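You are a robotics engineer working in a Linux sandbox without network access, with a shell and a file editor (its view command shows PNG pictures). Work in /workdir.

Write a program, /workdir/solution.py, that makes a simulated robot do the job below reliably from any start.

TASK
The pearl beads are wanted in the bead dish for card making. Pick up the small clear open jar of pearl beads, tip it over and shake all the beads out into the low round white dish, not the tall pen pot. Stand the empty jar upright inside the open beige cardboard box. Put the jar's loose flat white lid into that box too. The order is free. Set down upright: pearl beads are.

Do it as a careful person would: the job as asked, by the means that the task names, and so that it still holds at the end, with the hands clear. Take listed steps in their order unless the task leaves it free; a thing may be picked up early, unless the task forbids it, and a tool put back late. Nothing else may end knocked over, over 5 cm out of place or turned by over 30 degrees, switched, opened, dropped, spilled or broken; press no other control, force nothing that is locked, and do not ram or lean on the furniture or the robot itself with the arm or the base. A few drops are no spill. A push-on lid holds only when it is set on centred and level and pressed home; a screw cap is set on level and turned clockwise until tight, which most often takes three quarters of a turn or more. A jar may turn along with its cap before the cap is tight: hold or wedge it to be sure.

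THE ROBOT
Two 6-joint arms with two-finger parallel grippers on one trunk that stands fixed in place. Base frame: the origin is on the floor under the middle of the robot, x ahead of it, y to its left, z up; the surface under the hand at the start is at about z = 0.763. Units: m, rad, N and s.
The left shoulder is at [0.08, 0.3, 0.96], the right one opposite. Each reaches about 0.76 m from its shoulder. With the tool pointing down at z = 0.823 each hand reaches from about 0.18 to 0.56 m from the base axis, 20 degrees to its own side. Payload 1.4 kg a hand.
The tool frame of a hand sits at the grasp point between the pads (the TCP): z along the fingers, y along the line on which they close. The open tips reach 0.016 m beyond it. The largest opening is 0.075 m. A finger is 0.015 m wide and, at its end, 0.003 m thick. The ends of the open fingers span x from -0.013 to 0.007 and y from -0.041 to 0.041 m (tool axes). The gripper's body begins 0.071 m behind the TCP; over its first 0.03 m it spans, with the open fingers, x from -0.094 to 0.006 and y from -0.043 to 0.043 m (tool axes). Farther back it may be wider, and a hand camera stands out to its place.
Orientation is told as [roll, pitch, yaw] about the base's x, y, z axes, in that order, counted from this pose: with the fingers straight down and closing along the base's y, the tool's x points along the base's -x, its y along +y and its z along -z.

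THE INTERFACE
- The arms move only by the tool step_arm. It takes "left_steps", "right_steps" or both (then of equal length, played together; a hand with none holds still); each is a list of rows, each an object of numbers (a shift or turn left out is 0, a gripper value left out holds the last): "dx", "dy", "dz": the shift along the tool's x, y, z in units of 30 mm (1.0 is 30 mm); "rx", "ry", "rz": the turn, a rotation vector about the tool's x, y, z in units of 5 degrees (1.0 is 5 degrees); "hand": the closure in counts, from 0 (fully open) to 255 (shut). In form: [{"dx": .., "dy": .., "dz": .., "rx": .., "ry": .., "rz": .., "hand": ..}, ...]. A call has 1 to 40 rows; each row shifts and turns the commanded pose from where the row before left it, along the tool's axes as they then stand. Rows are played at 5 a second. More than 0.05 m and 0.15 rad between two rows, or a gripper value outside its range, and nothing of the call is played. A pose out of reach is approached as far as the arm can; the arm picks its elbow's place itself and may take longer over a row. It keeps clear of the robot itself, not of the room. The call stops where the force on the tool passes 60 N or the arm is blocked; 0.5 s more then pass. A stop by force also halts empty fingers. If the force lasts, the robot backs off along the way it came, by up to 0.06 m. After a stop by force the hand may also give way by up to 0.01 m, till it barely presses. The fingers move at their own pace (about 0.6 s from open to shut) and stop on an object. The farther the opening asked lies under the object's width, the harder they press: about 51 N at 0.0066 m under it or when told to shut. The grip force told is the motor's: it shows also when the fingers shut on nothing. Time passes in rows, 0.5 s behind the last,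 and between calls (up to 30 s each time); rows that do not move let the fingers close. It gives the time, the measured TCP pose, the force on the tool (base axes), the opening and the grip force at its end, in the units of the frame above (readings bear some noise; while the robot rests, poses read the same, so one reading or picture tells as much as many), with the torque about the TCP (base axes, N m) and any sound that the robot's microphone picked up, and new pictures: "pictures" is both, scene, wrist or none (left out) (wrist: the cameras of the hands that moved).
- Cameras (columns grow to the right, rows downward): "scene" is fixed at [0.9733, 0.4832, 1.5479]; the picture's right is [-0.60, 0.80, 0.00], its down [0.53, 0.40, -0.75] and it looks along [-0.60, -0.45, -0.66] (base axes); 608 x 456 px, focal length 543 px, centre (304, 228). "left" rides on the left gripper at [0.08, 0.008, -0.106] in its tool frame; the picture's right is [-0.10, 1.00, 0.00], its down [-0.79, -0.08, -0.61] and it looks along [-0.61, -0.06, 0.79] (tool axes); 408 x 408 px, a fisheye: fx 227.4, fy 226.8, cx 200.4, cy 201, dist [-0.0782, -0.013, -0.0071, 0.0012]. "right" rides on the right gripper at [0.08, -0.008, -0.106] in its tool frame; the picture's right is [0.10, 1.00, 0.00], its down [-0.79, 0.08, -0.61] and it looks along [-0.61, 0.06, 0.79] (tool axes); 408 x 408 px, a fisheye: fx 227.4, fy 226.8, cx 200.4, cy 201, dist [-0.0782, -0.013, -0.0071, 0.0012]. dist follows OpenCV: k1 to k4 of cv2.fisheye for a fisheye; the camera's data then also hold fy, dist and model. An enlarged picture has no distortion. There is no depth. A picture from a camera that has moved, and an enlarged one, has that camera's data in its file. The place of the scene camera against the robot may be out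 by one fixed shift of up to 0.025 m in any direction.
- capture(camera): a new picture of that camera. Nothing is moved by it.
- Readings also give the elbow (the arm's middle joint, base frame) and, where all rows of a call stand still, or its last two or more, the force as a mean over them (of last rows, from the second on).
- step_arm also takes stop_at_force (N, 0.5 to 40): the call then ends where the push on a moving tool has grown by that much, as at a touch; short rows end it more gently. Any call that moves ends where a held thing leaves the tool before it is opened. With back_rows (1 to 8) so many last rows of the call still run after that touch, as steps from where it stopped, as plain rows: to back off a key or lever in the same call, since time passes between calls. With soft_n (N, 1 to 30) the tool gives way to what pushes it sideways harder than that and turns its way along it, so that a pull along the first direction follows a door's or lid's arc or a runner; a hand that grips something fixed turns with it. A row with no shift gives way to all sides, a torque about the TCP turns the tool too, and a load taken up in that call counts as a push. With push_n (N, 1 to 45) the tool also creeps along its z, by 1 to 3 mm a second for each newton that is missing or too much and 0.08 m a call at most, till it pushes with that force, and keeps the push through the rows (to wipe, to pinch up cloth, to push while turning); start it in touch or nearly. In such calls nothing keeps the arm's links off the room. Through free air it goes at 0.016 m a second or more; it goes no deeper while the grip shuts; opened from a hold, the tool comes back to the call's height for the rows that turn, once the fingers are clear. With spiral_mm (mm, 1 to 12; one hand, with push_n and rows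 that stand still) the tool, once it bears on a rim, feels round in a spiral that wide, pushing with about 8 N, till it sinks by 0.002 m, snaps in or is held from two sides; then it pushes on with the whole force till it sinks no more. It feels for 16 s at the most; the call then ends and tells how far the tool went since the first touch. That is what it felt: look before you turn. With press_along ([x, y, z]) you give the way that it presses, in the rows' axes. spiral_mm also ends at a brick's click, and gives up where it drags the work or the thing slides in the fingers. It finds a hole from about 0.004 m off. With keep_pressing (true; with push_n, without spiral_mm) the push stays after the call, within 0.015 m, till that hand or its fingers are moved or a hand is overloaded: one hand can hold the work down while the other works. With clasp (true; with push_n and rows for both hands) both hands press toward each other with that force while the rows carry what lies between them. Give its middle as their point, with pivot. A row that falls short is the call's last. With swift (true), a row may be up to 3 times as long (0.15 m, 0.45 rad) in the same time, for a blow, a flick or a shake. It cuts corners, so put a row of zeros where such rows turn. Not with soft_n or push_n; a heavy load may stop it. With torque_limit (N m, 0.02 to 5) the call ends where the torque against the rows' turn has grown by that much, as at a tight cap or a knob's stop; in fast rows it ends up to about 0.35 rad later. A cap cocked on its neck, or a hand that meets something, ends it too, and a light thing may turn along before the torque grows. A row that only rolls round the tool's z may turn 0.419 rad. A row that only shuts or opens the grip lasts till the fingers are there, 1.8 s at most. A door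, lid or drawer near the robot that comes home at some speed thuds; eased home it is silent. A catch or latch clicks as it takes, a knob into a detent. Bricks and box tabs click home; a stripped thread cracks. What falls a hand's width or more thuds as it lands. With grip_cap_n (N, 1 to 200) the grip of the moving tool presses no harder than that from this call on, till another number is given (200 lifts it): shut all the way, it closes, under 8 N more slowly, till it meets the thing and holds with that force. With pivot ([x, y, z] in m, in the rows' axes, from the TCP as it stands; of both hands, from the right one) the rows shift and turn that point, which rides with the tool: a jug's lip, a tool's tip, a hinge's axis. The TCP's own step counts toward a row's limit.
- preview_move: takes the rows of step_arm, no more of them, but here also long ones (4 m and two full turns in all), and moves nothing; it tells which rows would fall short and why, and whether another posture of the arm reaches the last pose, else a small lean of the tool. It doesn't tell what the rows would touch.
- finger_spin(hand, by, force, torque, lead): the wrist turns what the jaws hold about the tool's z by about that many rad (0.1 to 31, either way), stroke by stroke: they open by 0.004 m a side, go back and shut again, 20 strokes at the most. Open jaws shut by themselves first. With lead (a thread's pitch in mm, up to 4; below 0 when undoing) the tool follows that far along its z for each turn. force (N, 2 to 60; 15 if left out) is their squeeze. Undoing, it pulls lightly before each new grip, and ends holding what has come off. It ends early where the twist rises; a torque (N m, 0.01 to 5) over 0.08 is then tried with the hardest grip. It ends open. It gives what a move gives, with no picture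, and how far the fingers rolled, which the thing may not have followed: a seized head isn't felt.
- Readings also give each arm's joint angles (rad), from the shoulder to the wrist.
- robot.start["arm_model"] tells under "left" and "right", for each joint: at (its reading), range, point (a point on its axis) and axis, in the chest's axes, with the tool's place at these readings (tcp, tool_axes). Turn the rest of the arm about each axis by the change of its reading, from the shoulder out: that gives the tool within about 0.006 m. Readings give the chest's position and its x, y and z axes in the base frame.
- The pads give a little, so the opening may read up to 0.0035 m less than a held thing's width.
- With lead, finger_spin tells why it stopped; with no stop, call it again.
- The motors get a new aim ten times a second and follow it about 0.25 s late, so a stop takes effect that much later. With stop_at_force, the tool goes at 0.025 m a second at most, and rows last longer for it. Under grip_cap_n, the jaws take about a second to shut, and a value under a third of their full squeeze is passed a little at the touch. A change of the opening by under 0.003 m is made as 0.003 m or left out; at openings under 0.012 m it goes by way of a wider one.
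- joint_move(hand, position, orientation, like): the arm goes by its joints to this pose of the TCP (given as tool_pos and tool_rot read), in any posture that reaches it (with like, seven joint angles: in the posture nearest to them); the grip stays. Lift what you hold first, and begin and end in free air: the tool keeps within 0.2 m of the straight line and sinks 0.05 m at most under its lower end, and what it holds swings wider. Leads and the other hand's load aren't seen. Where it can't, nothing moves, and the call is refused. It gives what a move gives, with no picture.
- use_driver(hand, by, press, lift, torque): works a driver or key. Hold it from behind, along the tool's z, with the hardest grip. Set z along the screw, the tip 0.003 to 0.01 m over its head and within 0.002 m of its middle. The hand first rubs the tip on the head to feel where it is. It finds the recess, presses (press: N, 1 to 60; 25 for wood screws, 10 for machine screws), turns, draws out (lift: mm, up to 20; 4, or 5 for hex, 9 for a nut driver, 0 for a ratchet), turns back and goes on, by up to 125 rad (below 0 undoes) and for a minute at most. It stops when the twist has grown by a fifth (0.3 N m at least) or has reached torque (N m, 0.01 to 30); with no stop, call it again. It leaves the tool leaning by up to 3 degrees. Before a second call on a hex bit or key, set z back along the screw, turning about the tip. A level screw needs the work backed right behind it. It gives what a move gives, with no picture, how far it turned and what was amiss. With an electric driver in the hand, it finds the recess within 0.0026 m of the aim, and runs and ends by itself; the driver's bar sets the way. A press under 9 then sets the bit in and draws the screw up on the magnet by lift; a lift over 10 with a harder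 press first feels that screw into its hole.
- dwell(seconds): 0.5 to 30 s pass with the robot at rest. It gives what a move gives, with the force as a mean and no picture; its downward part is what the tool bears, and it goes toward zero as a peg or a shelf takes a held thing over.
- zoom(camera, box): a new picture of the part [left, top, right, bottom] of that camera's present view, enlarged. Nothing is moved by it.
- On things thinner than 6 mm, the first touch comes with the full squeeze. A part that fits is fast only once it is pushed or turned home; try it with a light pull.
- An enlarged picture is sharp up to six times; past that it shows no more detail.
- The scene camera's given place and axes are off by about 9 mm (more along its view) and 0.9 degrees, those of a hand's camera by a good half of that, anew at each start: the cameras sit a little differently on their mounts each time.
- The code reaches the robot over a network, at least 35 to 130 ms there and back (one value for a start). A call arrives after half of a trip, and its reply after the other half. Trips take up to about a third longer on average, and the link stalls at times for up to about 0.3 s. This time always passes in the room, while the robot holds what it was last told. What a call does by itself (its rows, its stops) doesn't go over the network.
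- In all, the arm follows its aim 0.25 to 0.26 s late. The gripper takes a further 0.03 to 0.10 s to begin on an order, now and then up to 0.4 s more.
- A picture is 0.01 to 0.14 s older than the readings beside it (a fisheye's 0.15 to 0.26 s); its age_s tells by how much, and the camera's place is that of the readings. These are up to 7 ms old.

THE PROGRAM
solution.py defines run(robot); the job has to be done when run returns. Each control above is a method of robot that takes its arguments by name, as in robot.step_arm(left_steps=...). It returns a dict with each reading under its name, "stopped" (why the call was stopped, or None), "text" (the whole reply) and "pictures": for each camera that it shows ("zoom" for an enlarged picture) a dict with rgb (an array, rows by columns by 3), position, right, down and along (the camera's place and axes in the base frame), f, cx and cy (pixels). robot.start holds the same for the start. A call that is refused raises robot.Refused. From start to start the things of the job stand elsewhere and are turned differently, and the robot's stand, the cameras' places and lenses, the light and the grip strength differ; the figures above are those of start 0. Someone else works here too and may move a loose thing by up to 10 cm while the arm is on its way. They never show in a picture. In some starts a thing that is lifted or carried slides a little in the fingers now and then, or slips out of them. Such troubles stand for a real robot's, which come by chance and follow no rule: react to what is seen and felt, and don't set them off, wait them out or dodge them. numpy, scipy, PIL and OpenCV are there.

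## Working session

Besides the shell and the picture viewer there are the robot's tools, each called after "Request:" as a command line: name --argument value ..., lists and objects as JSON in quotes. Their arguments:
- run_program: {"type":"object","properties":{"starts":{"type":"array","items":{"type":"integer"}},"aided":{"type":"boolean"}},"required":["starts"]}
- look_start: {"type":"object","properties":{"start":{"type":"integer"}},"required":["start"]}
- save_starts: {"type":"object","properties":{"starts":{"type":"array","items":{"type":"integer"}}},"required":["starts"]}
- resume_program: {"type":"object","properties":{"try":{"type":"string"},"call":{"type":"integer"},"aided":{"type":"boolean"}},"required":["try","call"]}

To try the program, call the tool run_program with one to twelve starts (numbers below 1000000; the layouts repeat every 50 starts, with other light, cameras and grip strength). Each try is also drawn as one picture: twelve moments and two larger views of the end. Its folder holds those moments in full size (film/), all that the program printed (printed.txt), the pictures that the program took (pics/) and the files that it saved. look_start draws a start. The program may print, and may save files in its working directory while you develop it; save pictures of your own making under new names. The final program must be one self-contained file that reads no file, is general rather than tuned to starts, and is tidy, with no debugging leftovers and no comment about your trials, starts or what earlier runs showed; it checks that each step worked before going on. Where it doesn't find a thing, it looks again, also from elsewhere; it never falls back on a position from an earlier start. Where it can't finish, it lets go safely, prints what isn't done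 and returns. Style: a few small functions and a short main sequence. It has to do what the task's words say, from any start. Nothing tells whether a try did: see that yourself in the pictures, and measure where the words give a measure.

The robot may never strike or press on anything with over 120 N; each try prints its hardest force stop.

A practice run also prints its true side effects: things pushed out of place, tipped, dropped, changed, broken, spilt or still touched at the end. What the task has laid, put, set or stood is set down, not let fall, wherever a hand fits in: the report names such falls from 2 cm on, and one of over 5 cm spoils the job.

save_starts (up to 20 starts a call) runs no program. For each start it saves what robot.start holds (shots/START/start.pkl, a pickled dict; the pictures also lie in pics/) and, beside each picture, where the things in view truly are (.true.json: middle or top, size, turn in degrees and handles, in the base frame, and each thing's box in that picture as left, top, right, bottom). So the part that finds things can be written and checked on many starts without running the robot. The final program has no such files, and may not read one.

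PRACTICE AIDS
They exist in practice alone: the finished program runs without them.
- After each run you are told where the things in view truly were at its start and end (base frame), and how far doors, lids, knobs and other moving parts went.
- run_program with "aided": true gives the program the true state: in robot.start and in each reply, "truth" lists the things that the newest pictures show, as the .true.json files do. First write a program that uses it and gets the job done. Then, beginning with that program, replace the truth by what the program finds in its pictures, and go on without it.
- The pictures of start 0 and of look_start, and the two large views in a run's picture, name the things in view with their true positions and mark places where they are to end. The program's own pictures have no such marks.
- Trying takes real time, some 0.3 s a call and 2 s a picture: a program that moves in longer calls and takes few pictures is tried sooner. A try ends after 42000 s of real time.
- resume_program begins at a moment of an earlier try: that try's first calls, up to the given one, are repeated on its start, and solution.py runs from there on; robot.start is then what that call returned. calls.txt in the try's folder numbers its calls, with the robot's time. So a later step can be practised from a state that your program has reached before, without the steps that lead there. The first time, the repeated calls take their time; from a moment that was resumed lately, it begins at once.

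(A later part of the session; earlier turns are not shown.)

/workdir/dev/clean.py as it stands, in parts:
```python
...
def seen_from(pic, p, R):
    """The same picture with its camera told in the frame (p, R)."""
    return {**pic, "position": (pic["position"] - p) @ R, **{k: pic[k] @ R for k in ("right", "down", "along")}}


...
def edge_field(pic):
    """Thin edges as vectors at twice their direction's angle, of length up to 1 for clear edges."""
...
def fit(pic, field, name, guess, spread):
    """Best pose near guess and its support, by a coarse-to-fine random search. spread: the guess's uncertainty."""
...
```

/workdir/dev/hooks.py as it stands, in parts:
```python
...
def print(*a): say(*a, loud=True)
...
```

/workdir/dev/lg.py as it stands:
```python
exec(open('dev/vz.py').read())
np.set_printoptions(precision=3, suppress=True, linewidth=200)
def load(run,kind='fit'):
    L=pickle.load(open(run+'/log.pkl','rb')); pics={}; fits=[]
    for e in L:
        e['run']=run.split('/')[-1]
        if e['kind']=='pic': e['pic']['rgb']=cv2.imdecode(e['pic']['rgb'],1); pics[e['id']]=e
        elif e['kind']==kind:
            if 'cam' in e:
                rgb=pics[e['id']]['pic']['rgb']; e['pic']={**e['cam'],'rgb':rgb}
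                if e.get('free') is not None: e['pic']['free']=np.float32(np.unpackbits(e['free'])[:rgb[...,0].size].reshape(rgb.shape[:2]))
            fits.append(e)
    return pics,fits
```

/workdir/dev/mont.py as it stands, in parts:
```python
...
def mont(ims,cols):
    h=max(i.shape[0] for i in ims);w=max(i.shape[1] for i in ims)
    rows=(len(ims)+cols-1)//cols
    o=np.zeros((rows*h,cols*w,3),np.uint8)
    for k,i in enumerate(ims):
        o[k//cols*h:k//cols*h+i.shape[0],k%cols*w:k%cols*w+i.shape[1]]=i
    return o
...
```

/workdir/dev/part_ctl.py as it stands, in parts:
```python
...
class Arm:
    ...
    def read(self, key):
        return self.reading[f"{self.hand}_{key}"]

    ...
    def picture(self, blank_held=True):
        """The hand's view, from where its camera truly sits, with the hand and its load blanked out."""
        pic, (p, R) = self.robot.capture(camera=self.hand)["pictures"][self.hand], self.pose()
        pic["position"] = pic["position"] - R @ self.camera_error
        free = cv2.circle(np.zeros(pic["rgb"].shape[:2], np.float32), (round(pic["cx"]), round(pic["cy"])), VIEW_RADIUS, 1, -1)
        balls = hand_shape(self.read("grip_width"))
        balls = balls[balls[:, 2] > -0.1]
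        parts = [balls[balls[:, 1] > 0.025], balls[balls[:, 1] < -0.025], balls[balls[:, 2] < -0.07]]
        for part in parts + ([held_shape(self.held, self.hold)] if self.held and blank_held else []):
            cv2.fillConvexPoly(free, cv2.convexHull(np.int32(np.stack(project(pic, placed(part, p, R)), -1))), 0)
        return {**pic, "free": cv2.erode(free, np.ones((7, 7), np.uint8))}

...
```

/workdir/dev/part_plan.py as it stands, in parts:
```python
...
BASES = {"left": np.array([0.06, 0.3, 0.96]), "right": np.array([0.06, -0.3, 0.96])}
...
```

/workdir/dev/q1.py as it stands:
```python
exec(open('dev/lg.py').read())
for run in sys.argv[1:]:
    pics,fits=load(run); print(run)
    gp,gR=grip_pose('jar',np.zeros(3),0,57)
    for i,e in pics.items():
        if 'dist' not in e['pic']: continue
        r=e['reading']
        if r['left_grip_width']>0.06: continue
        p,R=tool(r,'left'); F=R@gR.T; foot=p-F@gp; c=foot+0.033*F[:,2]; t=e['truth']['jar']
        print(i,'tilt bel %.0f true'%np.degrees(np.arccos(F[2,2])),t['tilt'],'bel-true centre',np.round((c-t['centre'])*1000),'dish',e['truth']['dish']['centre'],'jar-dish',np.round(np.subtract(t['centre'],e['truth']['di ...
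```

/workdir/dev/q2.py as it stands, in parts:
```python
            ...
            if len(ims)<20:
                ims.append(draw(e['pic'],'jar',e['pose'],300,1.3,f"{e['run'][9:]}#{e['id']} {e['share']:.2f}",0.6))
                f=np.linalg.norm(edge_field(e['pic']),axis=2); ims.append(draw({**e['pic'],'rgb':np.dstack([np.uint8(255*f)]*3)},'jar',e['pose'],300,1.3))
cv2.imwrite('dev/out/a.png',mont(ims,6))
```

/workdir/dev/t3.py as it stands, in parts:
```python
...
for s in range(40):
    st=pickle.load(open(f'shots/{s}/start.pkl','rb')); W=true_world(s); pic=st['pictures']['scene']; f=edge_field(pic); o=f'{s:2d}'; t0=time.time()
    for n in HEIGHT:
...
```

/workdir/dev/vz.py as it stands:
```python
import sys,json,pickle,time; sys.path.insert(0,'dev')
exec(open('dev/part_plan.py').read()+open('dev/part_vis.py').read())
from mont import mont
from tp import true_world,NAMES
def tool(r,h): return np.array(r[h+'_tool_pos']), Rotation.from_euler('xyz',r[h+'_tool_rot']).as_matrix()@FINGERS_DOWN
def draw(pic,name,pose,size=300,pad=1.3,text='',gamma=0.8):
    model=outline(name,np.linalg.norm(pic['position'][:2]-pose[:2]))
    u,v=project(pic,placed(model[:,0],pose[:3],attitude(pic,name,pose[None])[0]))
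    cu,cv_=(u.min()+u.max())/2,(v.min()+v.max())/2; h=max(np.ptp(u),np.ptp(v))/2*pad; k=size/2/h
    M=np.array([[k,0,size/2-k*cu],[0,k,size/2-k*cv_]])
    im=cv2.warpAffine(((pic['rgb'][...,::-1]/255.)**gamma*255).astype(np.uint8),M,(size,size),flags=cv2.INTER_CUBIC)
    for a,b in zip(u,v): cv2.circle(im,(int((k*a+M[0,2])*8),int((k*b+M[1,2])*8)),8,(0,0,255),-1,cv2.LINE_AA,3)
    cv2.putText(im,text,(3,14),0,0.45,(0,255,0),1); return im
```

Request:
run_program --starts '[0,1]' --aided true

```text
start 0: the program ran to its end; ended at 177 s after 115 calls; force stops 0; side effects: none; picture: runs/009_start0/film.png
truly, at the start (base frame, m): pearl beads jar middle [0.635, 0.046, 0.796], turned -95.0 degrees; bead dish middle [0.475, 0.37, 0.786], turned -39.0 degrees; card box top [0.521, -0.268, 0.764], turned -153.0 degrees; jar lid middle [0.43, 0.111, 0.769], turned -88.0 degrees; card box middle [0.521, -0.268, 0.793], turned -153.0 degrees; cover of the winter card middle [0.711, 0.302, 0.766], turned to -0.0 degrees (shut 0.0, open 170.0); paper sheet middle [0.634, 0.574, 0.764], its own corners [[0.608, 0.7, 0.763], [0.508, 0.603, 0.763], [0.659, 0.448, 0.766], [0.759, 0.546, 0.766]], 100% lying open; paper sheet middle [0.636, 0.579, 0.765], its own corners [[0.608, 0.704, 0.763], [0.51, 0.605, 0.763], [0.664, 0.454, 0.766], [0.762, 0.553, 0.766]], 100% lying open; craft mat middle [0.762, 0.324, 0.764], turned -88.0 degrees; gift tag middle [0.745, 0.147, 0.772], turned -122.0 degrees; gift tag middle [0.754, 0.459, 0.775], turned -74.0 degrees; press cover plate middle [0.791, -0.365, 0.805], turned to 0.0 degrees (shut 0.0, open 108.0); press bed middle [0.793, -0.363, 0.797], slid to 0.0 (shut 0.0, open 0.25)
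truly, at the end (base frame, m): pearl beads jar middle [0.494, -0.229, 0.8], turned -145.0 degrees; bead dish middle [0.475, 0.37, 0.786], turned -39.0 degrees; card box top [0.531, -0.267, 0.764], turned -153.0 degrees; jar lid middle [0.561, -0.29, 0.773], turned -134.0 degrees; card box middle [0.531, -0.267, 0.793], turned -153.0 degrees
truly, parts that move: cover of the winter card turns from 0 (shut) to 170 (open) degrees: -0 at the start, -0 to -0 on the way, -0 at the end; press cover plate turns from 0 (shut) to 108 (open) degrees: 0 at the start, 0 to 0 on the way, 0 at the end; press bed slides from 0 (shut) to 250 (open) mm: 0 at the start, 0 to 0 on the way, 0 at the end; press crank turns from 0 (shut) to 1800 (open) degrees: 0 at the start, 0 to 0 on the way, 0 at the end; press roller turns from 0 (shut) to 360 (open) degrees: -0 at the start, -0 to -0 on the way, -0 at the end
#115 Not done: []

start 1: the program ran to its end; ended at 257 s after 162 calls; force stops 0; side effects: none; picture: runs/009_start1/film.png
truly, at the start (base frame, m): pearl beads jar middle [0.505, -0.037, 0.785], turned 156.0 degrees; bead dish middle [0.56, 0.281, 0.775], turned 57.0 degrees; card box top [0.485, -0.298, 0.753], turned -125.0 degrees; jar lid middle [0.487, 0.051, 0.758], turned -94.0 degrees; card box middle [0.485, -0.298, 0.782], turned -125.0 degrees; paper sheet middle [0.735, 0.492, 0.753], its own corners [[0.722, 0.62, 0.752], [0.613, 0.533, 0.752], [0.748, 0.364, 0.755], [0.857, 0.451, 0.755]], 100% lying open; paper sheet middle [0.738, 0.496, 0.754], its own corners [[0.723, 0.624, 0.752], [0.616, 0.534, 0.752], [0.754, 0.369, 0.755], [0.861, 0.458, 0.755]], 100% lying open; cover of the winter card middle [0.785, 0.213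, 0.755], turned to -0.0 degrees (shut 0.0, open 170.0); press cover plate middle [0.798, -0.458, 0.794], turned to 0.0 degrees (shut 0.0, open 108.0); press bed middle [0.801, -0.457, 0.786], slid to 0.0 (shut 0.0, open 0.25)
truly, at the end (base frame, m): pearl beads jar middle [0.546, -0.319, 0.789], turned 91.0 degrees; bead dish middle [0.56, 0.281, 0.775], turned 57.0 degrees; card box top [0.512, -0.292, 0.753], turned -125.0 degrees; jar lid middle [0.5, -0.269, 0.762], turned -9.0 degrees; card box middle [0.512, -0.292, 0.782], turned -125.0 degrees
truly, parts that move: cover of the winter card turns from 0 (shut) to 170 (open) degrees: -0 at the start, -0 to -0 on the way, -0 at the end; press cover plate turns from 0 (shut) to 108 (open) degrees: 0 at the start, 0 to 0 on the way, 0 at the end; press bed slides from 0 (shut) to 250 (open) mm: 0 at the start, 0 to 0 on the way, 0 at the end; press crank turns from 0 (shut) to 1800 (open) degrees: 0 at the start, 0 to 0 on the way, 0 at the end; press roller turns from 0 (shut) to 360 (open) degrees: -0 at the start, -0 to -0 on the way, -0 at the end
#14 Trouble: the lid stands elsewhere
#162 Not done: []
```

```bash
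cd /workdir; cut -c1-150 runs/009_start1/detail.txt; grep -v "close_up\|check_hold" runs/009_start0/detail.txt | cut -c1-150
```

```text
  #1 calibrate<run<<module> fingers 0.87 d=[1, 8, 4] [0. 0. 0.] 
  #2 calibrate<run<<module> fingers 0.78 d=[-5, -3, 1] [0. 0. 0.] 
  #8 close_up<survey<look_around box 0.74 d=[-6, -24, -24] [54.5  0.   0. ] off [-12, 24, -26]
  #9 close_up<survey<look_around dish 0.68 d=[0, 1, 4] [0. 0. 0.] off [-2, 35, 11]
  #10 close_up<survey<look_around jar 0.68 d=[-7, -18, -22] [0. 0. 0.] off [-9, 28, -13]
  #11 close_up<survey<look_around lid 0.80 d=[-4, -8, -13] [0. 0. 0.] off [-7, 34, -6]
  #11 plan_grip ['lid'] 11 right 6
  #14 sight<home_in<pick lid 0.77 d=[3, -39, -8] [ 0.  -0.1 -1. ] off [0, 3, 0]
! #14 Trouble: the lid stands elsewhere
  #16 t=24.6 fingers left 0.075 w=0.0751 F=[1.2, 0.1, 0.8]
  #18 t=27.3 fingers right 0.075 w=0.0751 F=[-3.9, -6.4, -1.1]
  #22 close_up<survey<look_around dish 0.66 d=[1, 3, 4] [0. 0. 0.] off [-1, 37, 10]
  #23 close_up<survey<look_around jar 0.70 d=[-7, -17, -21] [0. 0. 0.] off [-9, 27, -15]
  #24 close_up<survey<look_around lid 0.81 d=[1, 2, 3] [0. 0. 0.] off [-7, 32, -9]
  #24 plan_grip ['lid'] 15 right 5
  #28 sight<home_in<pick lid 0.89 d=[0, 0, 2] [0.  0.2 0.4] off [-2, 3, 2]
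  #31 sight<home_in<pick lid 0.54 d=[3, -2, 0] [ 0.   1.  -2.2] off [2, 1, 2]
  #34 sight<home_in<pick lid 0.62 d=[0, 1, -1] [ 0.   1.7 -0.4] off [1, 1, 1]
  #39 [truth] lid moved by [3, 5, 0] tilt 1
  #39 t=56.9 fingers right 0 w=0.058 F=[-5.4, -4.9, 3.7]
  #42 check_hold<pick<next_step lid 0.59 d=[0, 0, 0] [ 0.  -0.5  0.9] 
  #42 check_hold<pick<next_step lid 0.59 d=[1, 0, -1] [ 0.  -0.4  0.9] 
  #42 plan_put ['right', 'lid'] 16 [ 0.47  -0.257  0.754] 66.0236610618346
  #44 check_hold<put<next_step lid 0.60 d=[2, -1, -2] [ 0.  -0.8  3.2] 
  #44 check_hold<put<next_step lid 0.61 d=[4, -1, -2] [ 0.  -0.9  3.1] 
  #45 sight<home_in<put box 0.76 d=[-4, -13, -4] [53.6  0.3  1.4] off [-3, -1, -3]
  #45 plan_put ['right', 'lid'] 17 [ 0.47  -0.27   0.751] 64.13907608486568
  #49 [truth] box moved by [7, 5, 0] tilt 0
  #49 lower dz -17 stopped F [1.0, 0.4, 0.2] true foot [ 0.48  -0.268  0.755] 3
  #50 [truth] box moved by [4, 2, 0] tilt 0
  #50 lower dz 0 stopped F [2.3, -1.2, -1.2] true foot [ 0.485 -0.267  0.755] 4
  #51 t=81.1 fingers right 0.069 w=0.069 F=[-1.4, -0.5, -0.7]
  #53 t=85.8 fingers right 0.075 w=0.0748 F=[-0.2, 0.8, -2.6]
  #57 sight<home_in<check_box box 0.86 d=[8, 6, 0] [52.6 -1.   1.3] off [-1, -2, -2]
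  #58 sight<check_box<next_step lid 0.87 d=[-12, -10, -5] [ 0.   1.5 -5.4] off [0, 0, -4]
  #64 close_up<survey<look_around dish 0.68 d=[0, 1, 4] [0. 0. 0.] off [-2, 35, 11]
  #65 close_up<survey<look_around jar 0.70 d=[-7, -17, -21] [0. 0. 0.] off [-9, 27, -15]
  #65 plan_grip ['jar'] 16 left 8
  #68 sight<home_in<pick jar 0.74 d=[-12, -7, 9] [ 0.  -1.8  0.5] off [0, -10, 7]
  #71 sight<home_in<pick jar 0.71 d=[-5, -1, 1] [0.  0.8 5.4] off [-4, -7, 7]
  #74 sight<home_in<pick jar 0.64 d=[-3, 2, 1] [ 0.  -2.4 -0.9] off [2, -6, 9]
  #79 t=121.0 fingers left 0 w=0.0568 F=[0.5, -1.2, 0.5]
  #81 check_hold<pick<next_step jar 0.52 d=[-1, 1, 0] [ 0.   0.2 -1.6] 
  #81 check_hold<pick<next_step jar 0.52 d=[-1, 1, 0] [ 0.   0.2 -1.8] 
  #81 POUR left 0.01 (np.float64(0.01836767355165117), np.int64(264), np.float64(-339.5994324168079))
  #85 check_hold<pour<next_step jar 0.57 d=[-1, -1, 0] [ 0.  -0.5 -1.7] 
  #85 check_hold<pour<next_step jar 0.57 d=[-1, -1, 0] [ 0.  -0.6 -1.8] 
  #86 sight<home_in<pour dish 0.82 d=[-2, 10, -1] [0.  1.5 1.8] off [0, -2, 9]
  #112 bead likeness 0.26
  #114 plan_put ['left', 'jar'] 18 [ 0.506 -0.02   0.76 ] -35.681263799392624
  #116 check_hold<put<next_step jar 0.51 d=[-1, 0, 0] [ 0.  -0.2 -1.6] 
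  #116 check_hold<put<next_step jar 0.52 d=[-1, 0, 0] [ 0.  -0.2 -1.7] 
  #116 plan_put ['left', 'jar'] 18 [ 0.506 -0.02   0.76 ] -35.681263799392624
  #119 lower dz -18 stopped F [-1.4, -0.1, -0.6] true foot [ 0.51  -0.017  0.751] 2
  #120 lower dz 0 stopped F [1.9, -0.3, 0.9] true foot [ 0.51  -0.017  0.751] 2
  #121 t=189.1 fingers left 0.069 w=0.0693 F=[0.5, -0.5, -1.5]
  #123 t=193.8 fingers left 0.075 w=0.0751 F=[4.0, -1.7, -1.4]
  #124 sight<home_in<put jar 0.77 d=[-1, -3, -1] [ 0.  -2.   0.2] off [0, -10, 8]
  #128 close_up<survey<look_around dish 0.68 d=[-3, -3, -7] [0. 0. 0.] off [-5, 31, 0]
  #129 close_up<survey<look_around jar 0.75 d=[-4, -11, -15] [0. 0. 0.] off [-9, 26, -15]
  #129 plan_grip ['jar'] 19 right 3
  #132 sight<home_in<pick jar 0.75 d=[-5, 1, -7] [0.  0.2 2.2] off [-2, 4, -1]
  #135 sight<home_in<pick jar 0.75 d=[-5, 0, 0] [0.  0.3 1.3] off [-1, 3, -1]
  #137 sight<home_in<pick jar 0.63 d=[-2, 1, 1] [0.  0.2 1. ] off [-1, 3, 1]
  #139 t=218.2 fingers right 0 w=0.056 F=[-0.3, 0.2, 1.2]
  #142 check_hold<pick<next_step jar 0.46 d=[2, 1, 0] [0.  0.2 0.1] 
  #142 check_hold<pick<next_step jar 0.47 d=[-3, 0, 3] [ 0.  -0.   4.4] 
  #142 plan_put ['right', 'jar'] 19 [ 0.522 -0.311  0.754] -37.319869252210964
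  #144 check_hold<put<next_step jar 0.38 d=[2, 0, 2] [0.  0.5 0.7] 
  #144 check_hold<put<next_step jar 0.46 d=[5, 0, 4] [  0.   -0.7 -14.9] 
  #145 sight<home_in<put box 0.72 d=[10, -9, -4] [52.3  0.3  0.9] off [1, -2, -4]
  #145 plan_put ['right', 'jar'] 19 [ 0.534 -0.321  0.75 ] -38.553596621638015
  #150 [truth] lid moved by [9, -1, 0] tilt 0
  #150 [truth] box moved by [10, -1, 0] tilt 0
  #150 lower dz -5 stopped F [5.4, -0.4, 0.3] true foot [ 0.539 -0.321  0.753] 13
  #151 [truth] lid moved by [7, -1, 0] tilt 0
  #151 [truth] box moved by [7, 0, 0] tilt 0
  #151 lower dz -1 stopped F [0.0, 0.1, 0.6] true foot [ 0.548 -0.322  0.753] 12
  #152 [truth] jar moved by [-2, 3, -4] tilt 0
  #152 t=241.6 fingers right 0.069 w=0.0696 F=[-0.7, -0.2, 1.4]
  #155 t=247.4 fingers right 0.075 w=0.0745 F=[-1.2, -0.8, -1.2]
  #159 sight<home_in<check_box box 0.84 d=[12, 1, 2] [53.5 -1.   1.2] off [-2, 0, -1]
  #160 sight<check_box<next_step lid 0.85 d=[12, 3, 2] [ 0.   1.5 -3.9] off [0, 2, -2]
  #160 sight<check_box<next_step jar 0.72 d=[-17, -5, -20] [ 0.  -1.2 -1.3] off [2, -1, -12]
! #162 Not done: []
  #1 calibrate<run<<module> fingers 0.80 d=[-5, 3, 3] [0. 0. 0.] 
  #2 calibrate<run<<module> fingers 0.74 d=[-5, 5, 5] [0. 0. 0.] 
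  #11 plan_grip ['lid'] 20 right 4
  #14 sight<home_in<pick lid 0.87 d=[-1, -6, -5] [0.  1.4 4. ] off [-12, -4, -8]
  #17 sight<home_in<pick lid 0.60 d=[2, 3, -1] [0.  2.9 2.7] off [0, -5, -9]
  #22 sight<home_in<pick lid 0.59 d=[0, 1, 0] [0.  1.8 3.2] off [1, -5, -9]
  #27 [truth] lid moved by [-7, 6, 0] tilt 0
  #27 t=34.7 fingers right 0 w=0.0584 F=[-9.9, -8.9, 18.5]
  #30 plan_put ['right', 'lid'] 21 [ 0.549 -0.298  0.755] 12.287552991279474
  #33 sight<home_in<put box 0.67 d=[-6, 18, 4] [23.5  3.6  2.4] off [-3, 9, -5]
  #33 plan_put ['right', 'lid'] 19 [ 0.549 -0.29   0.758] 1.2043202410416953
  #38 [truth] box moved by [6, 1, 0] tilt 0
  #38 lower dz -18 stopped F [-0.2, 0.2, -0.2] true foot [ 0.552 -0.29   0.767] 1
  #39 [truth] box moved by [4, 0, 0] tilt 0
  #39 lower dz 1 stopped F [4.0, -0.7, -0.8] true foot [ 0.56  -0.29   0.766] 3
  #40 t=59.3 fingers right 0.069 w=0.0694 F=[1.1, 1.0, 0.2]
  #43 t=64.7 fingers right 0.075 w=0.075 F=[3.2, -0.3, -0.6]
  #46 sight<home_in<check_box box 0.75 d=[1, 7, 2] [22.7  2.6  3.1] off [-6, 6, -4]
  #47 sight<check_box<next_step lid 0.77 d=[-22, 4, 0] [0.  0.  1.5] off [-9, 4, -5]
  #53 plan_grip ['jar'] 16 left 8
  #56 sight<home_in<pick jar 0.76 d=[-10, 0, -3] [0.  1.9 1.2] off [3, -1, -6]
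  #60 sight<home_in<pick jar 0.67 d=[-3, 3, 0] [0.  1.5 0.8] off [4, -3, -5]
  #62 sight<home_in<pick jar 0.65 d=[-1, 1, 1] [ 0.   1.9 -0. ] off [4, -5, -4]
  #64 t=92.1 fingers left 0 w=0.0562 F=[-2.6, 1.2, 1.9]
  #67 POUR left 0.01 (np.float64(0.018769022247521097), np.int64(276), np.float64(-338.5743018084379))
  #72 sight<home_in<pour dish 0.78 d=[-8, 5, 10] [0.  2.6 2.5] off [-2, 5, 6]
  #98 bead likeness 0.25
  #100 plan_put ['left', 'jar'] 18 [ 0.475 -0.083  0.766] -42.67104959616622
  #102 plan_put ['left', 'jar'] 5 [ 0.503 -0.232  0.767] -62.199305391416004
  #105 lower dz -4 stopped F [2.2, -2.7, -1.1] true foot [ 0.501 -0.226  0.783] 1
  #106 lower dz 0 stopped F [-1.0, 0.9, -0.1] true foot [ 0.501 -0.226  0.783] 1
  #107 [truth] jar moved by [-7, -3, -17] tilt 0
  #107 t=159.1 fingers left 0.069 w=0.0694 F=[-0.3, 0.1, 0.2]
  #110 t=164.5 fingers left 0.075 w=0.075 F=[6.1, -6.1, 0.8]
  #113 sight<home_in<check_box box 0.73 d=[4, 13, -7] [22.6  2.4  2.9] off [-6, 6, -3]
  #114 sight<check_box<next_step lid 0.77 d=[-6, 0, 1] [0.  1.2 2. ] off [-11, 4, -2]
  #114 sight<check_box<next_step jar 0.72 d=[-23, 5, -14] [0.  1.8 3.9] off [-1, 9, -3]
! #115 Not done: []
```

View /workdir/runs/009_start1/film.png

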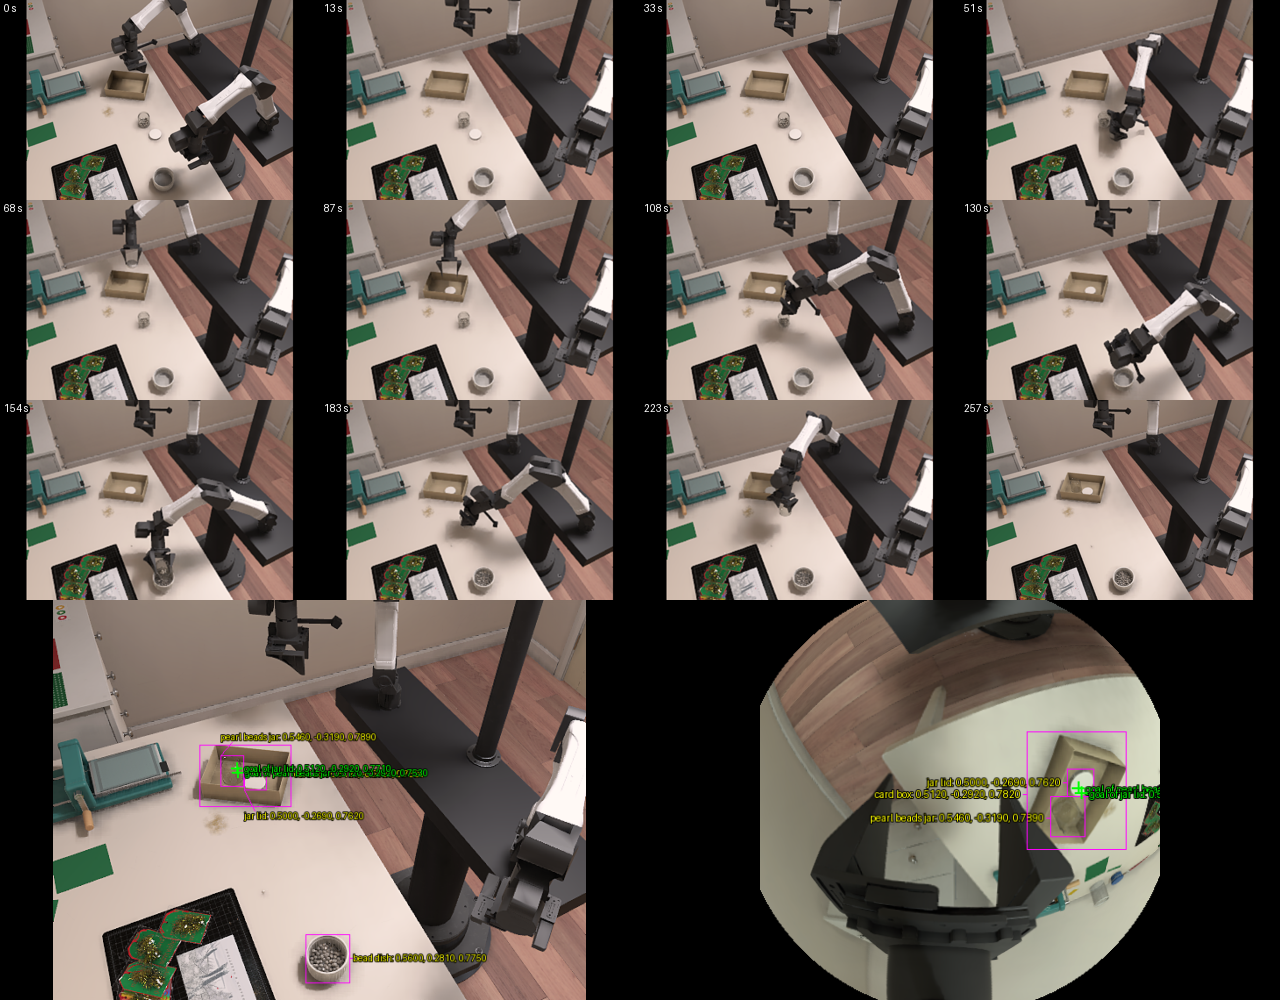

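```bash
cd /workdir; grep check_hold runs/009_start0/detail.txt | cut -c1-110 | tail -6; python - <<'E'
import sys; sys.argv=['']
exec(open('dev/lg.py').read())
ims=[]
for run in ('runs/009_start0','runs/009_start1'):
    pics,fits=load(run)
    for e in fits:
        if e['who']=='check_hold' and e['name']=='jar' and e['spread'][0]>0.002 and e['id']>100:
            ims.append(draw(e['pic'],'jar',e['pose'],300,1.4,f"{e['run'][9:]}#{e['id']} {e['share']:.2f}",0.7))
    for i,e in pics.items():
        r=e['reading']
        if 'dist' in e['pic'] and r['left_grip_width']<0.06 and (e['truth']['jar']['tilt']>100):
            im=cv2.resize(e['pic']['rgb'][85:325,90:310,::-1],(275,300),interpolation=cv2.INTER_CUBIC); im=np.uint8(255*(im/255)**0.7); cv2.putText(im,f"{run[14:]}#{i} {e['truth']['jar']['tilt']}",(3,14),0,0.5,(0,255,0),1); ims.append(im)
    if run.endswith('1'):
        e=pics[127]; print(e['pic']['rgb'].shape); ims.append(cv2.resize(e['pic']['rgb'][290:440,190:340,::-1],(300,300),interpolation=cv2.INTER_CUBIC))
cv2.imwrite('dev/out/a.png',mont(ims,6))
E
python dev/q1.py runs/009_start0 runs/009_start1 2>&1 | cut -c1-130
```

```text
  #67 check_hold<pick<next_step jar 0.54 d=[-2, 0, -1] [0.  0.7 0.9] 
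  #67 check_hold<pick<next_step jar 0.55 d=[-2, 0, -1] [0.  0.6 1.2] 
  #71 check_hold<pour<next_step jar 0.43 d=[-1, -1, 0] [0.  0.2 1.5] 
  #71 check_hold<pour<next_step jar 0.48 d=[-6, 0, -2] [ 0.  -0.5  2.3] 
  #102 check_hold<put<next_step jar 0.36 d=[0, 1, -3] [ 0.   0.5 -0.5] 
  #102 check_hold<put<next_step jar 0.48 d=[-8, -1, -2] [0.  0.1 3.6] 
(456, 608, 3)
runs/009_start0
67 tilt bel 1 true 1 bel-true centre [ 7. -4. -2.] dish [0.475, 0.37, 0.786] jar-dish [ 132. -314.  104.]
71 tilt bel 50 true 49 bel-true centre [ 4. -6. -4.] dish [0.475, 0.37, 0.786] jar-dish [  5. -28. 114.]
72 tilt bel 50 true 49 bel-true centre [ 4. -6. -4.] dish [0.475, 0.37, 0.786] jar-dish [  5. -28. 114.]
89 tilt bel 130 true 130 bel-true centre [11. -7.  1.] dish [0.475, 0.37, 0.786] jar-dish [ -9.  28. 116.]
92 tilt bel 130 true 130 bel-true centre [11. -7.  0.] dish [0.475, 0.37, 0.786] jar-dish [ -9.  28. 112.]
95 tilt bel 130 true 130 bel-true centre [11. -7. -0.] dish [0.475, 0.37, 0.786] jar-dish [-10.  28. 119.]
98 tilt bel 50 true 51 bel-true centre [ 5. -6. -5.] dish [0.475, 0.37, 0.786] jar-dish [-9. 61. 91.]
102 tilt bel 1 true 3 bel-true centre [ 9. -7. -2.] dish [0.475, 0.37, 0.786] jar-dish [ -28. -424.  119.]
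runs/009_start1
81 tilt bel 0 true 1 bel-true centre [ 0. -3.  5.] dish [0.56, 0.281, 0.775] jar-dish [ -74. -302.  111.]
85 tilt bel 50 true 50 bel-true centre [ 1. -1. -1.] dish [0.56, 0.281, 0.775] jar-dish [ -5. -42. 122.]
86 tilt bel 50 true 50 bel-true centre [ 1. -1. -1.] dish [0.56, 0.281, 0.775] jar-dish [ -5. -42. 122.]
103 tilt bel 131 true 130 bel-true centre [-3.  5. -0.] dish [0.56, 0.281, 0.775] jar-dish [  8.  13. 134.]
106 tilt bel 131 true 130 bel-true centre [-3.  5.  0.] dish [0.56, 0.281, 0.775] jar-dish [  9.  13. 131.]
109 tilt bel 130 true 130 bel-true centre [-2.  5. -1.] dish [0.56, 0.281, 0.775] jar-dish [  8.  12. 140.]
112 tilt bel 50 true 49 bel-true centre [ 2.  3. -1.] dish [0.56, 0.281, 0.775] jar-dish [ 8. 49. 92.]
116 tilt bel 0 true 1 bel-true centre [-1. -5.  4.] dish [0.56, 0.281, 0.775] jar-dish [ -76. -279.  114.]
```

View /workdir/dev/out/a.png

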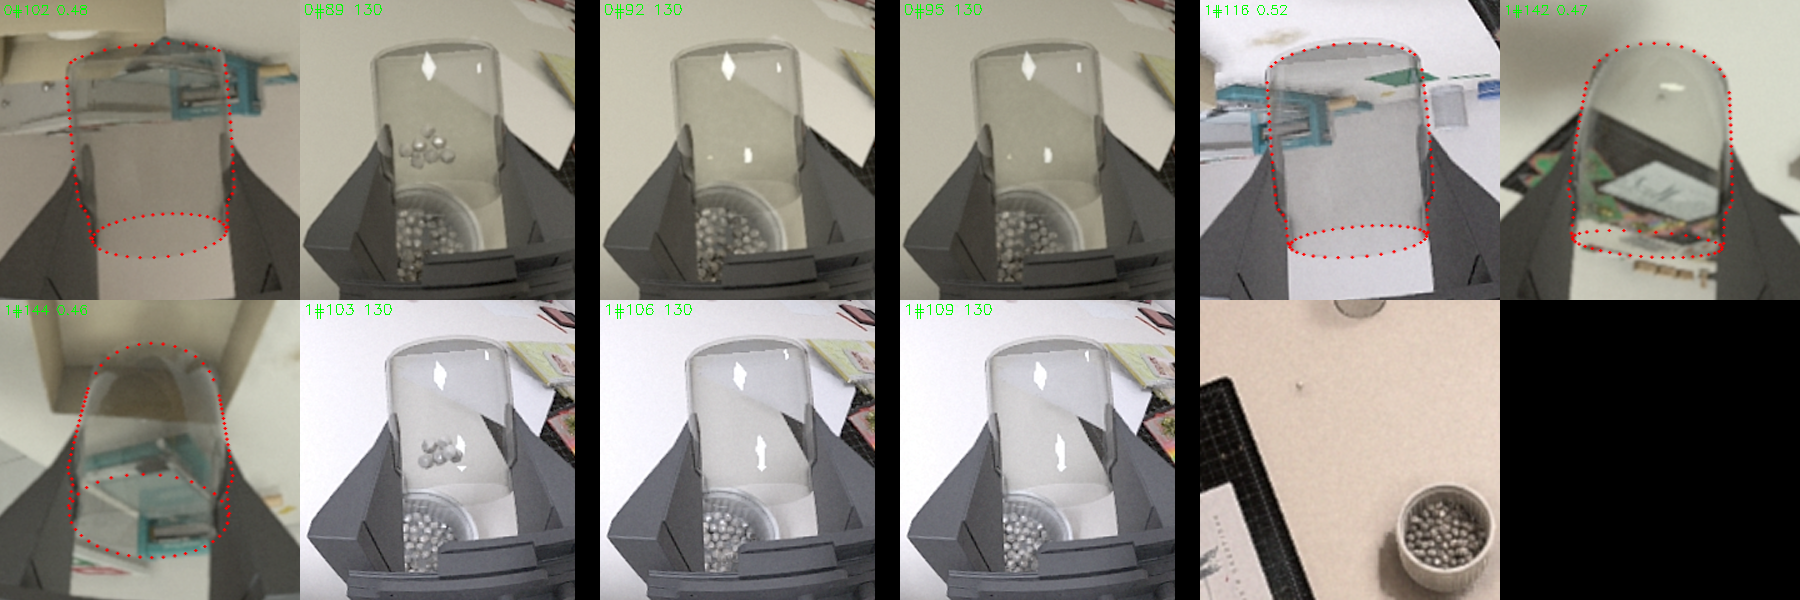

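```bash
cd /workdir; cat > dev/mv.py <<'E'
exec(open('dev/lg.py').read())
# usage: mv.py run from to
_,M=load(sys.argv[1],'move')
for e in M:
    if int(sys.argv[2])<=e['id']<=int(sys.argv[3]):
        h='left' if 'left_steps' in e['kw'] else 'right'; r=e['reading']; rows=e['kw'][h+'_steps']; p,R=tool(r,h)
        cmd=R@np.array([sum(x.get(k,0) for x in rows) for k in ('dx','dy','dz')])*30
        print(e['id'],h[0],r['time_s'],len(rows),'cmd',np.round(cmd,1),'pos',np.round(p*1000,1),'rot',np.round(np.degrees(r[h+'_tool_rot']),1),'F',r[h+'_contact_force'],str(r['stopped'])[:90])
E
python dev/mv.py runs/009_start1 46 53; python dev/mv.py runs/009_start1 117 122;  python dev/mv.py runs/009_start0 14 28; python dev/mv.py runs/009_start0 103 108
python - <<'E'
import sys; sys.argv=['']
exec(open('dev/lg.py').read())
import glob,collections
for run in sorted(glob.glob('runs/00[69]_*')):
    o=collections.defaultdict(list)
    for e in load(run)[1]:
        if e['who']=='close_up' and e['share']>0.55:
            t=e['truth'].get(e['name']); c=np.array([*t['centre'][:2],t['foot_top_z'][0]]); cam=e['pic']['position']
            o[e['name']].append(round(100*(np.linalg.norm(e['pose'][:3]-cam)/np.linalg.norm(c-cam)-1),1))
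    print(run,dict(o))
E
```

```text
46 r 71.1 4 cmd [ 27.1  44.1 -27.8] pos [ 461.3 -294.3  874.5] rot [ -1.1 -41.4  65.6] F [1.0, -0.4, 1.9] None
47 r 72.0 1 cmd [-2.7  0.1 -5.8] pos [ 457.5 -294.7  866.6] rot [  0.  -40.1  64.2] F [-0.3, -1.0, 0.9] None
48 r 74.8 11 cmd [ 10.1  18.  -77.9] pos [ 468.5 -277.7  789.6] rot [ -0.6 -40.3  64.8] F [-0.2, -0.6, 2.2] None
49 r 78.0 16 cmd [  1.5   1.6 -48. ] pos [ 476.5 -273.1  772.4] rot [ -1.7 -42.8  65.4] F [1.0, 0.4, 0.2] stopped in row 13 (right hand): the force on the tool changed by as much as was asked; the
50 r 79.8 11 cmd [  0.7   0.2 -33. ] pos [ 480.9 -272.4  772.8] rot [ -3.  -43.6  66.4] F [2.3, -1.2, -1.2] stopped in row 6 (right hand): the force on the tool changed by as much as was asked; the 
51 r 81.1 2 cmd [0. 0. 0.] pos [ 480.9 -272.1  772.8] rot [ -3.  -43.6  66.4] F [-1.4, -0.5, -0.7] None
52 r 84.5 14 cmd [ -7.2 -17.3 100.4] pos [ 467.4 -289.5  864.8] rot [ -1.5 -42.5  65.2] F [-1.4, 0.8, -1.8] None
53 r 85.8 2 cmd [0. 0. 0.] pos [ 468.3 -289.6  865.5] rot [ -1.6 -42.5  65.3] F [-0.2, 0.8, -2.6] None
117 l 179.8 1 cmd [ 0.2 -0.8 -4.5] pos [486.1  -5.3 898.5] rot [ -0.4 -56.4 -35.4] F [-5.2, 5.0, -0.9] None
118 l 182.9 12 cmd [ 20.2 -14.8 -81.2] pos [505.7 -20.5 817.1] rot [  0.  -56.  -35.4] F [-3.4, 4.0, 2.0] None
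119 l 186.1 16 cmd [  1.1  -0.8 -48. ] pos [511.6 -24.4 798.9] rot [ -0.1 -57.6 -35.3] F [-1.4, -0.1, -0.6] stopped in row 13 (left hand): the force on the tool changed by as much as was asked; the 
120 l 187.9 10 cmd [ -0.   0. -30.] pos [511.8 -24.5 798.9] rot [ -0.1 -57.5 -35.3] F [1.9, -0.3, 0.9] stopped in row 5 (left hand): the force on the tool changed by as much as was asked; the c
121 l 189.1 2 cmd [0. 0. 0.] pos [510.8 -24.4 798. ] rot [  0.2 -57.2 -35.5] F [0.5, -0.5, -1.5] None
122 l 192.6 14 cmd [-19.6  13.9 100.3] pos [490.8  -9.9 890.9] rot [  0.2 -56.5 -35.6] F [3.5, -1.8, -2.4] None
15 r 21.9 2 cmd [  8.   -4.4 -21.2] pos [413.2  92.8 876.7] rot [  0.  -33.9  48.3] F [0.1, 0.2, 2.1] None
16 r 24.9 12 cmd [  7.5   2.8 -84.9] pos [421.   95.4 790.3] rot [  0.2 -32.4  47.6] F [-2.7, -3.4, 1.1] None
18 r 26.3 3 cmd [  6.9   4.5 -16.4] pos [425.3  99.2 776.3] rot [  0.3 -33.1  47.6] F [-2.6, -2.4, 3.8] None
19 r 27.1 1 cmd [ 2.5  0.5 -2.5] pos [425.6  99.3 776.2] rot [  0.3 -32.5  47.5] F [-5.2, -5.3, 3.9] None
20 r 28.0 1 cmd [ 2.2  0.4 -2.4] pos [425.9  99.2 776.2] rot [  0.3 -32.5  47.6] F [-1.6, -1.6, 4.8] None
21 r 28.8 1 cmd [ 1.9  0.5 -2.4] pos [426.2  99.4 776. ] rot [  0.3 -32.6  47.8] F [-2.6, -2.2, 7.0] None
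23 r 30.0 2 cmd [ 2.8  1.6 -6.3] pos [426.4  99.7 775.4] rot [  0.4 -32.4  48.1] F [-9.9, -9.4, 10.5] None
24 r 31.0 2 cmd [ 2.7  1.3 -5.7] pos [426.5  99.9 775.1] rot [  0.4 -32.4  48. ] F [-9.1, -10.4, 12.9] None
25 r 32.0 2 cmd [ 2.5  1.1 -5.4] pos [426.4 100.2 774.9] rot [  0.4 -32.3  48. ] F [-9.5, -10.5, 16.9] None
26 r 33.0 2 cmd [ 2.6  0.8 -5.2] pos [426.8 100.3 774.6] rot [  0.5 -32.2  47.9] F [-12.1, -14.3, 19.0] None
27 r 34.7 2 cmd [0. 0. 0.] pos [421.9 104.9 773.7] rot [  1.6 -32.2  47.5] F [-9.9, -8.9, 18.5] None
28 r 38.1 14 cmd [-15.3 -16.6  99.9] pos [431.   89.3 833.1] rot [ -3.1 -35.8  46.9] F [2.9, 3.3, -0.8] None
103 l 153.0 9 cmd [   9.5 -156.     3.8] pos [ 498.7 -217.5  914.5] rot [ -0.2 -60.6 -61. ] F [-7.2, 8.8, -2.0] None
104 l 156.0 12 cmd [  8.3 -21.5 -83.4] pos [ 508.1 -240.   831.9] rot [ -1.2 -60.1 -61.5] F [-1.0, 0.5, 1.2] None
105 l 157.0 16 cmd [ -0.1   0.1 -48. ] pos [ 507.5 -239.7  827.9] rot [ -1.2 -59.9 -61.5] F [2.2, -2.7, -1.1] stopped in row 2 (left hand): the force on the tool changed by as much as was asked; the c
106 l 157.9 15 cmd [ -0.1   0.1 -45. ] pos [ 508.8 -238.9  827.7] rot [ -1.3 -59.8 -61.3] F [-1.0, 0.9, -0.1] stopped in row 2 (left hand): the force on the tool changed by as much as was asked; the c
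107 l 159.1 2 cmd [0. 0. 0.] pos [ 508.5 -239.1  827.6] rot [ -1.3 -59.8 -61.3] F [-0.3, 0.1, 0.2] None
108 l 162.5 14 cmd [-10.8  21.8 100.4] pos [ 494.  -217.9  913.5] rot [ -1.7 -58.9 -60.8] F [2.7, -4.0, -1.4] None
runs/006_start0 {'box': [np.float64(0.1)], 'dish': [np.float64(-1.2)], 'jar': [np.float64(-1.0), np.float64(1.9)], 'lid': [np.float64(-1.1)]}
runs/006_start1 {'box': [np.float64(0.3)], 'dish': [np.float64(-1.8)], 'jar': [np.float64(-0.1), np.float64(-0.1)], 'lid': [np.float64(-0.7)]}
runs/006_start3 {'box': [np.float64(-0.6)], 'dish': [np.float64(-0.2)], 'jar': [np.float64(0.2), np.float64(0.4)], 'lid': [np.float64(-1.9)]}
runs/009_start0 {'box': [np.float64(0.1)], 'dish': [np.float64(-3.0), np.float64(-1.3)], 'jar': [np.float64(-0.9), np.float64(-0.9)], 'lid': [np.float64(-1.2)]}
runs/009_start1 {'box': [np.float64(0.4)], 'dish': [np.float64(-1.8), np.float64(-1.8), np.float64(-1.8), np.float64(-0.8)], 'jar': [np.float64(-0.2), np.float64(-0.1), np.float64(-0.1), np.float64(0.0)], 'lid': [np.float64(-0.8), np.float64(-0.5)]}
```

```bash
cd /workdir; python - <<'E'
import sys; sys.argv=['']
exec(open('dev/lg.py').read())
pics,fits=load('runs/009_start0')
ims=[]
for i in (67,71,89,98,102):
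    im=cv2.resize(pics[i]['pic']['rgb'][115:295,130:280,::-1],None,fx=2.4,fy=2.4,interpolation=cv2.INTER_CUBIC).astype(float); im=np.uint8(np.clip((im-50)*2.2,0,255))
    cv2.putText(im,str(i),(3,14),0,0.5,(0,255,0),1); ims.append(im)
cv2.imwrite('dev/out/a.png',mont(ims,5))
C=[]
for s in range(0,40,2):
    st=pickle.load(open(f'shots/{s}/start.pkl','rb'))
    for h in BASES:
        pic=seen_from(st['pictures'][h],*tool(st,h)); C.append(fit(pic,edge_field(pic),'fingers',np.zeros(6),[.005,.005,.005,0,0,0])[0][:3])
print(np.mean(C,0)*1000,np.std(C,0)*1000)
E
```

```text
[0.198 1.143 0.288] [4.162 3.676 5.178]
```

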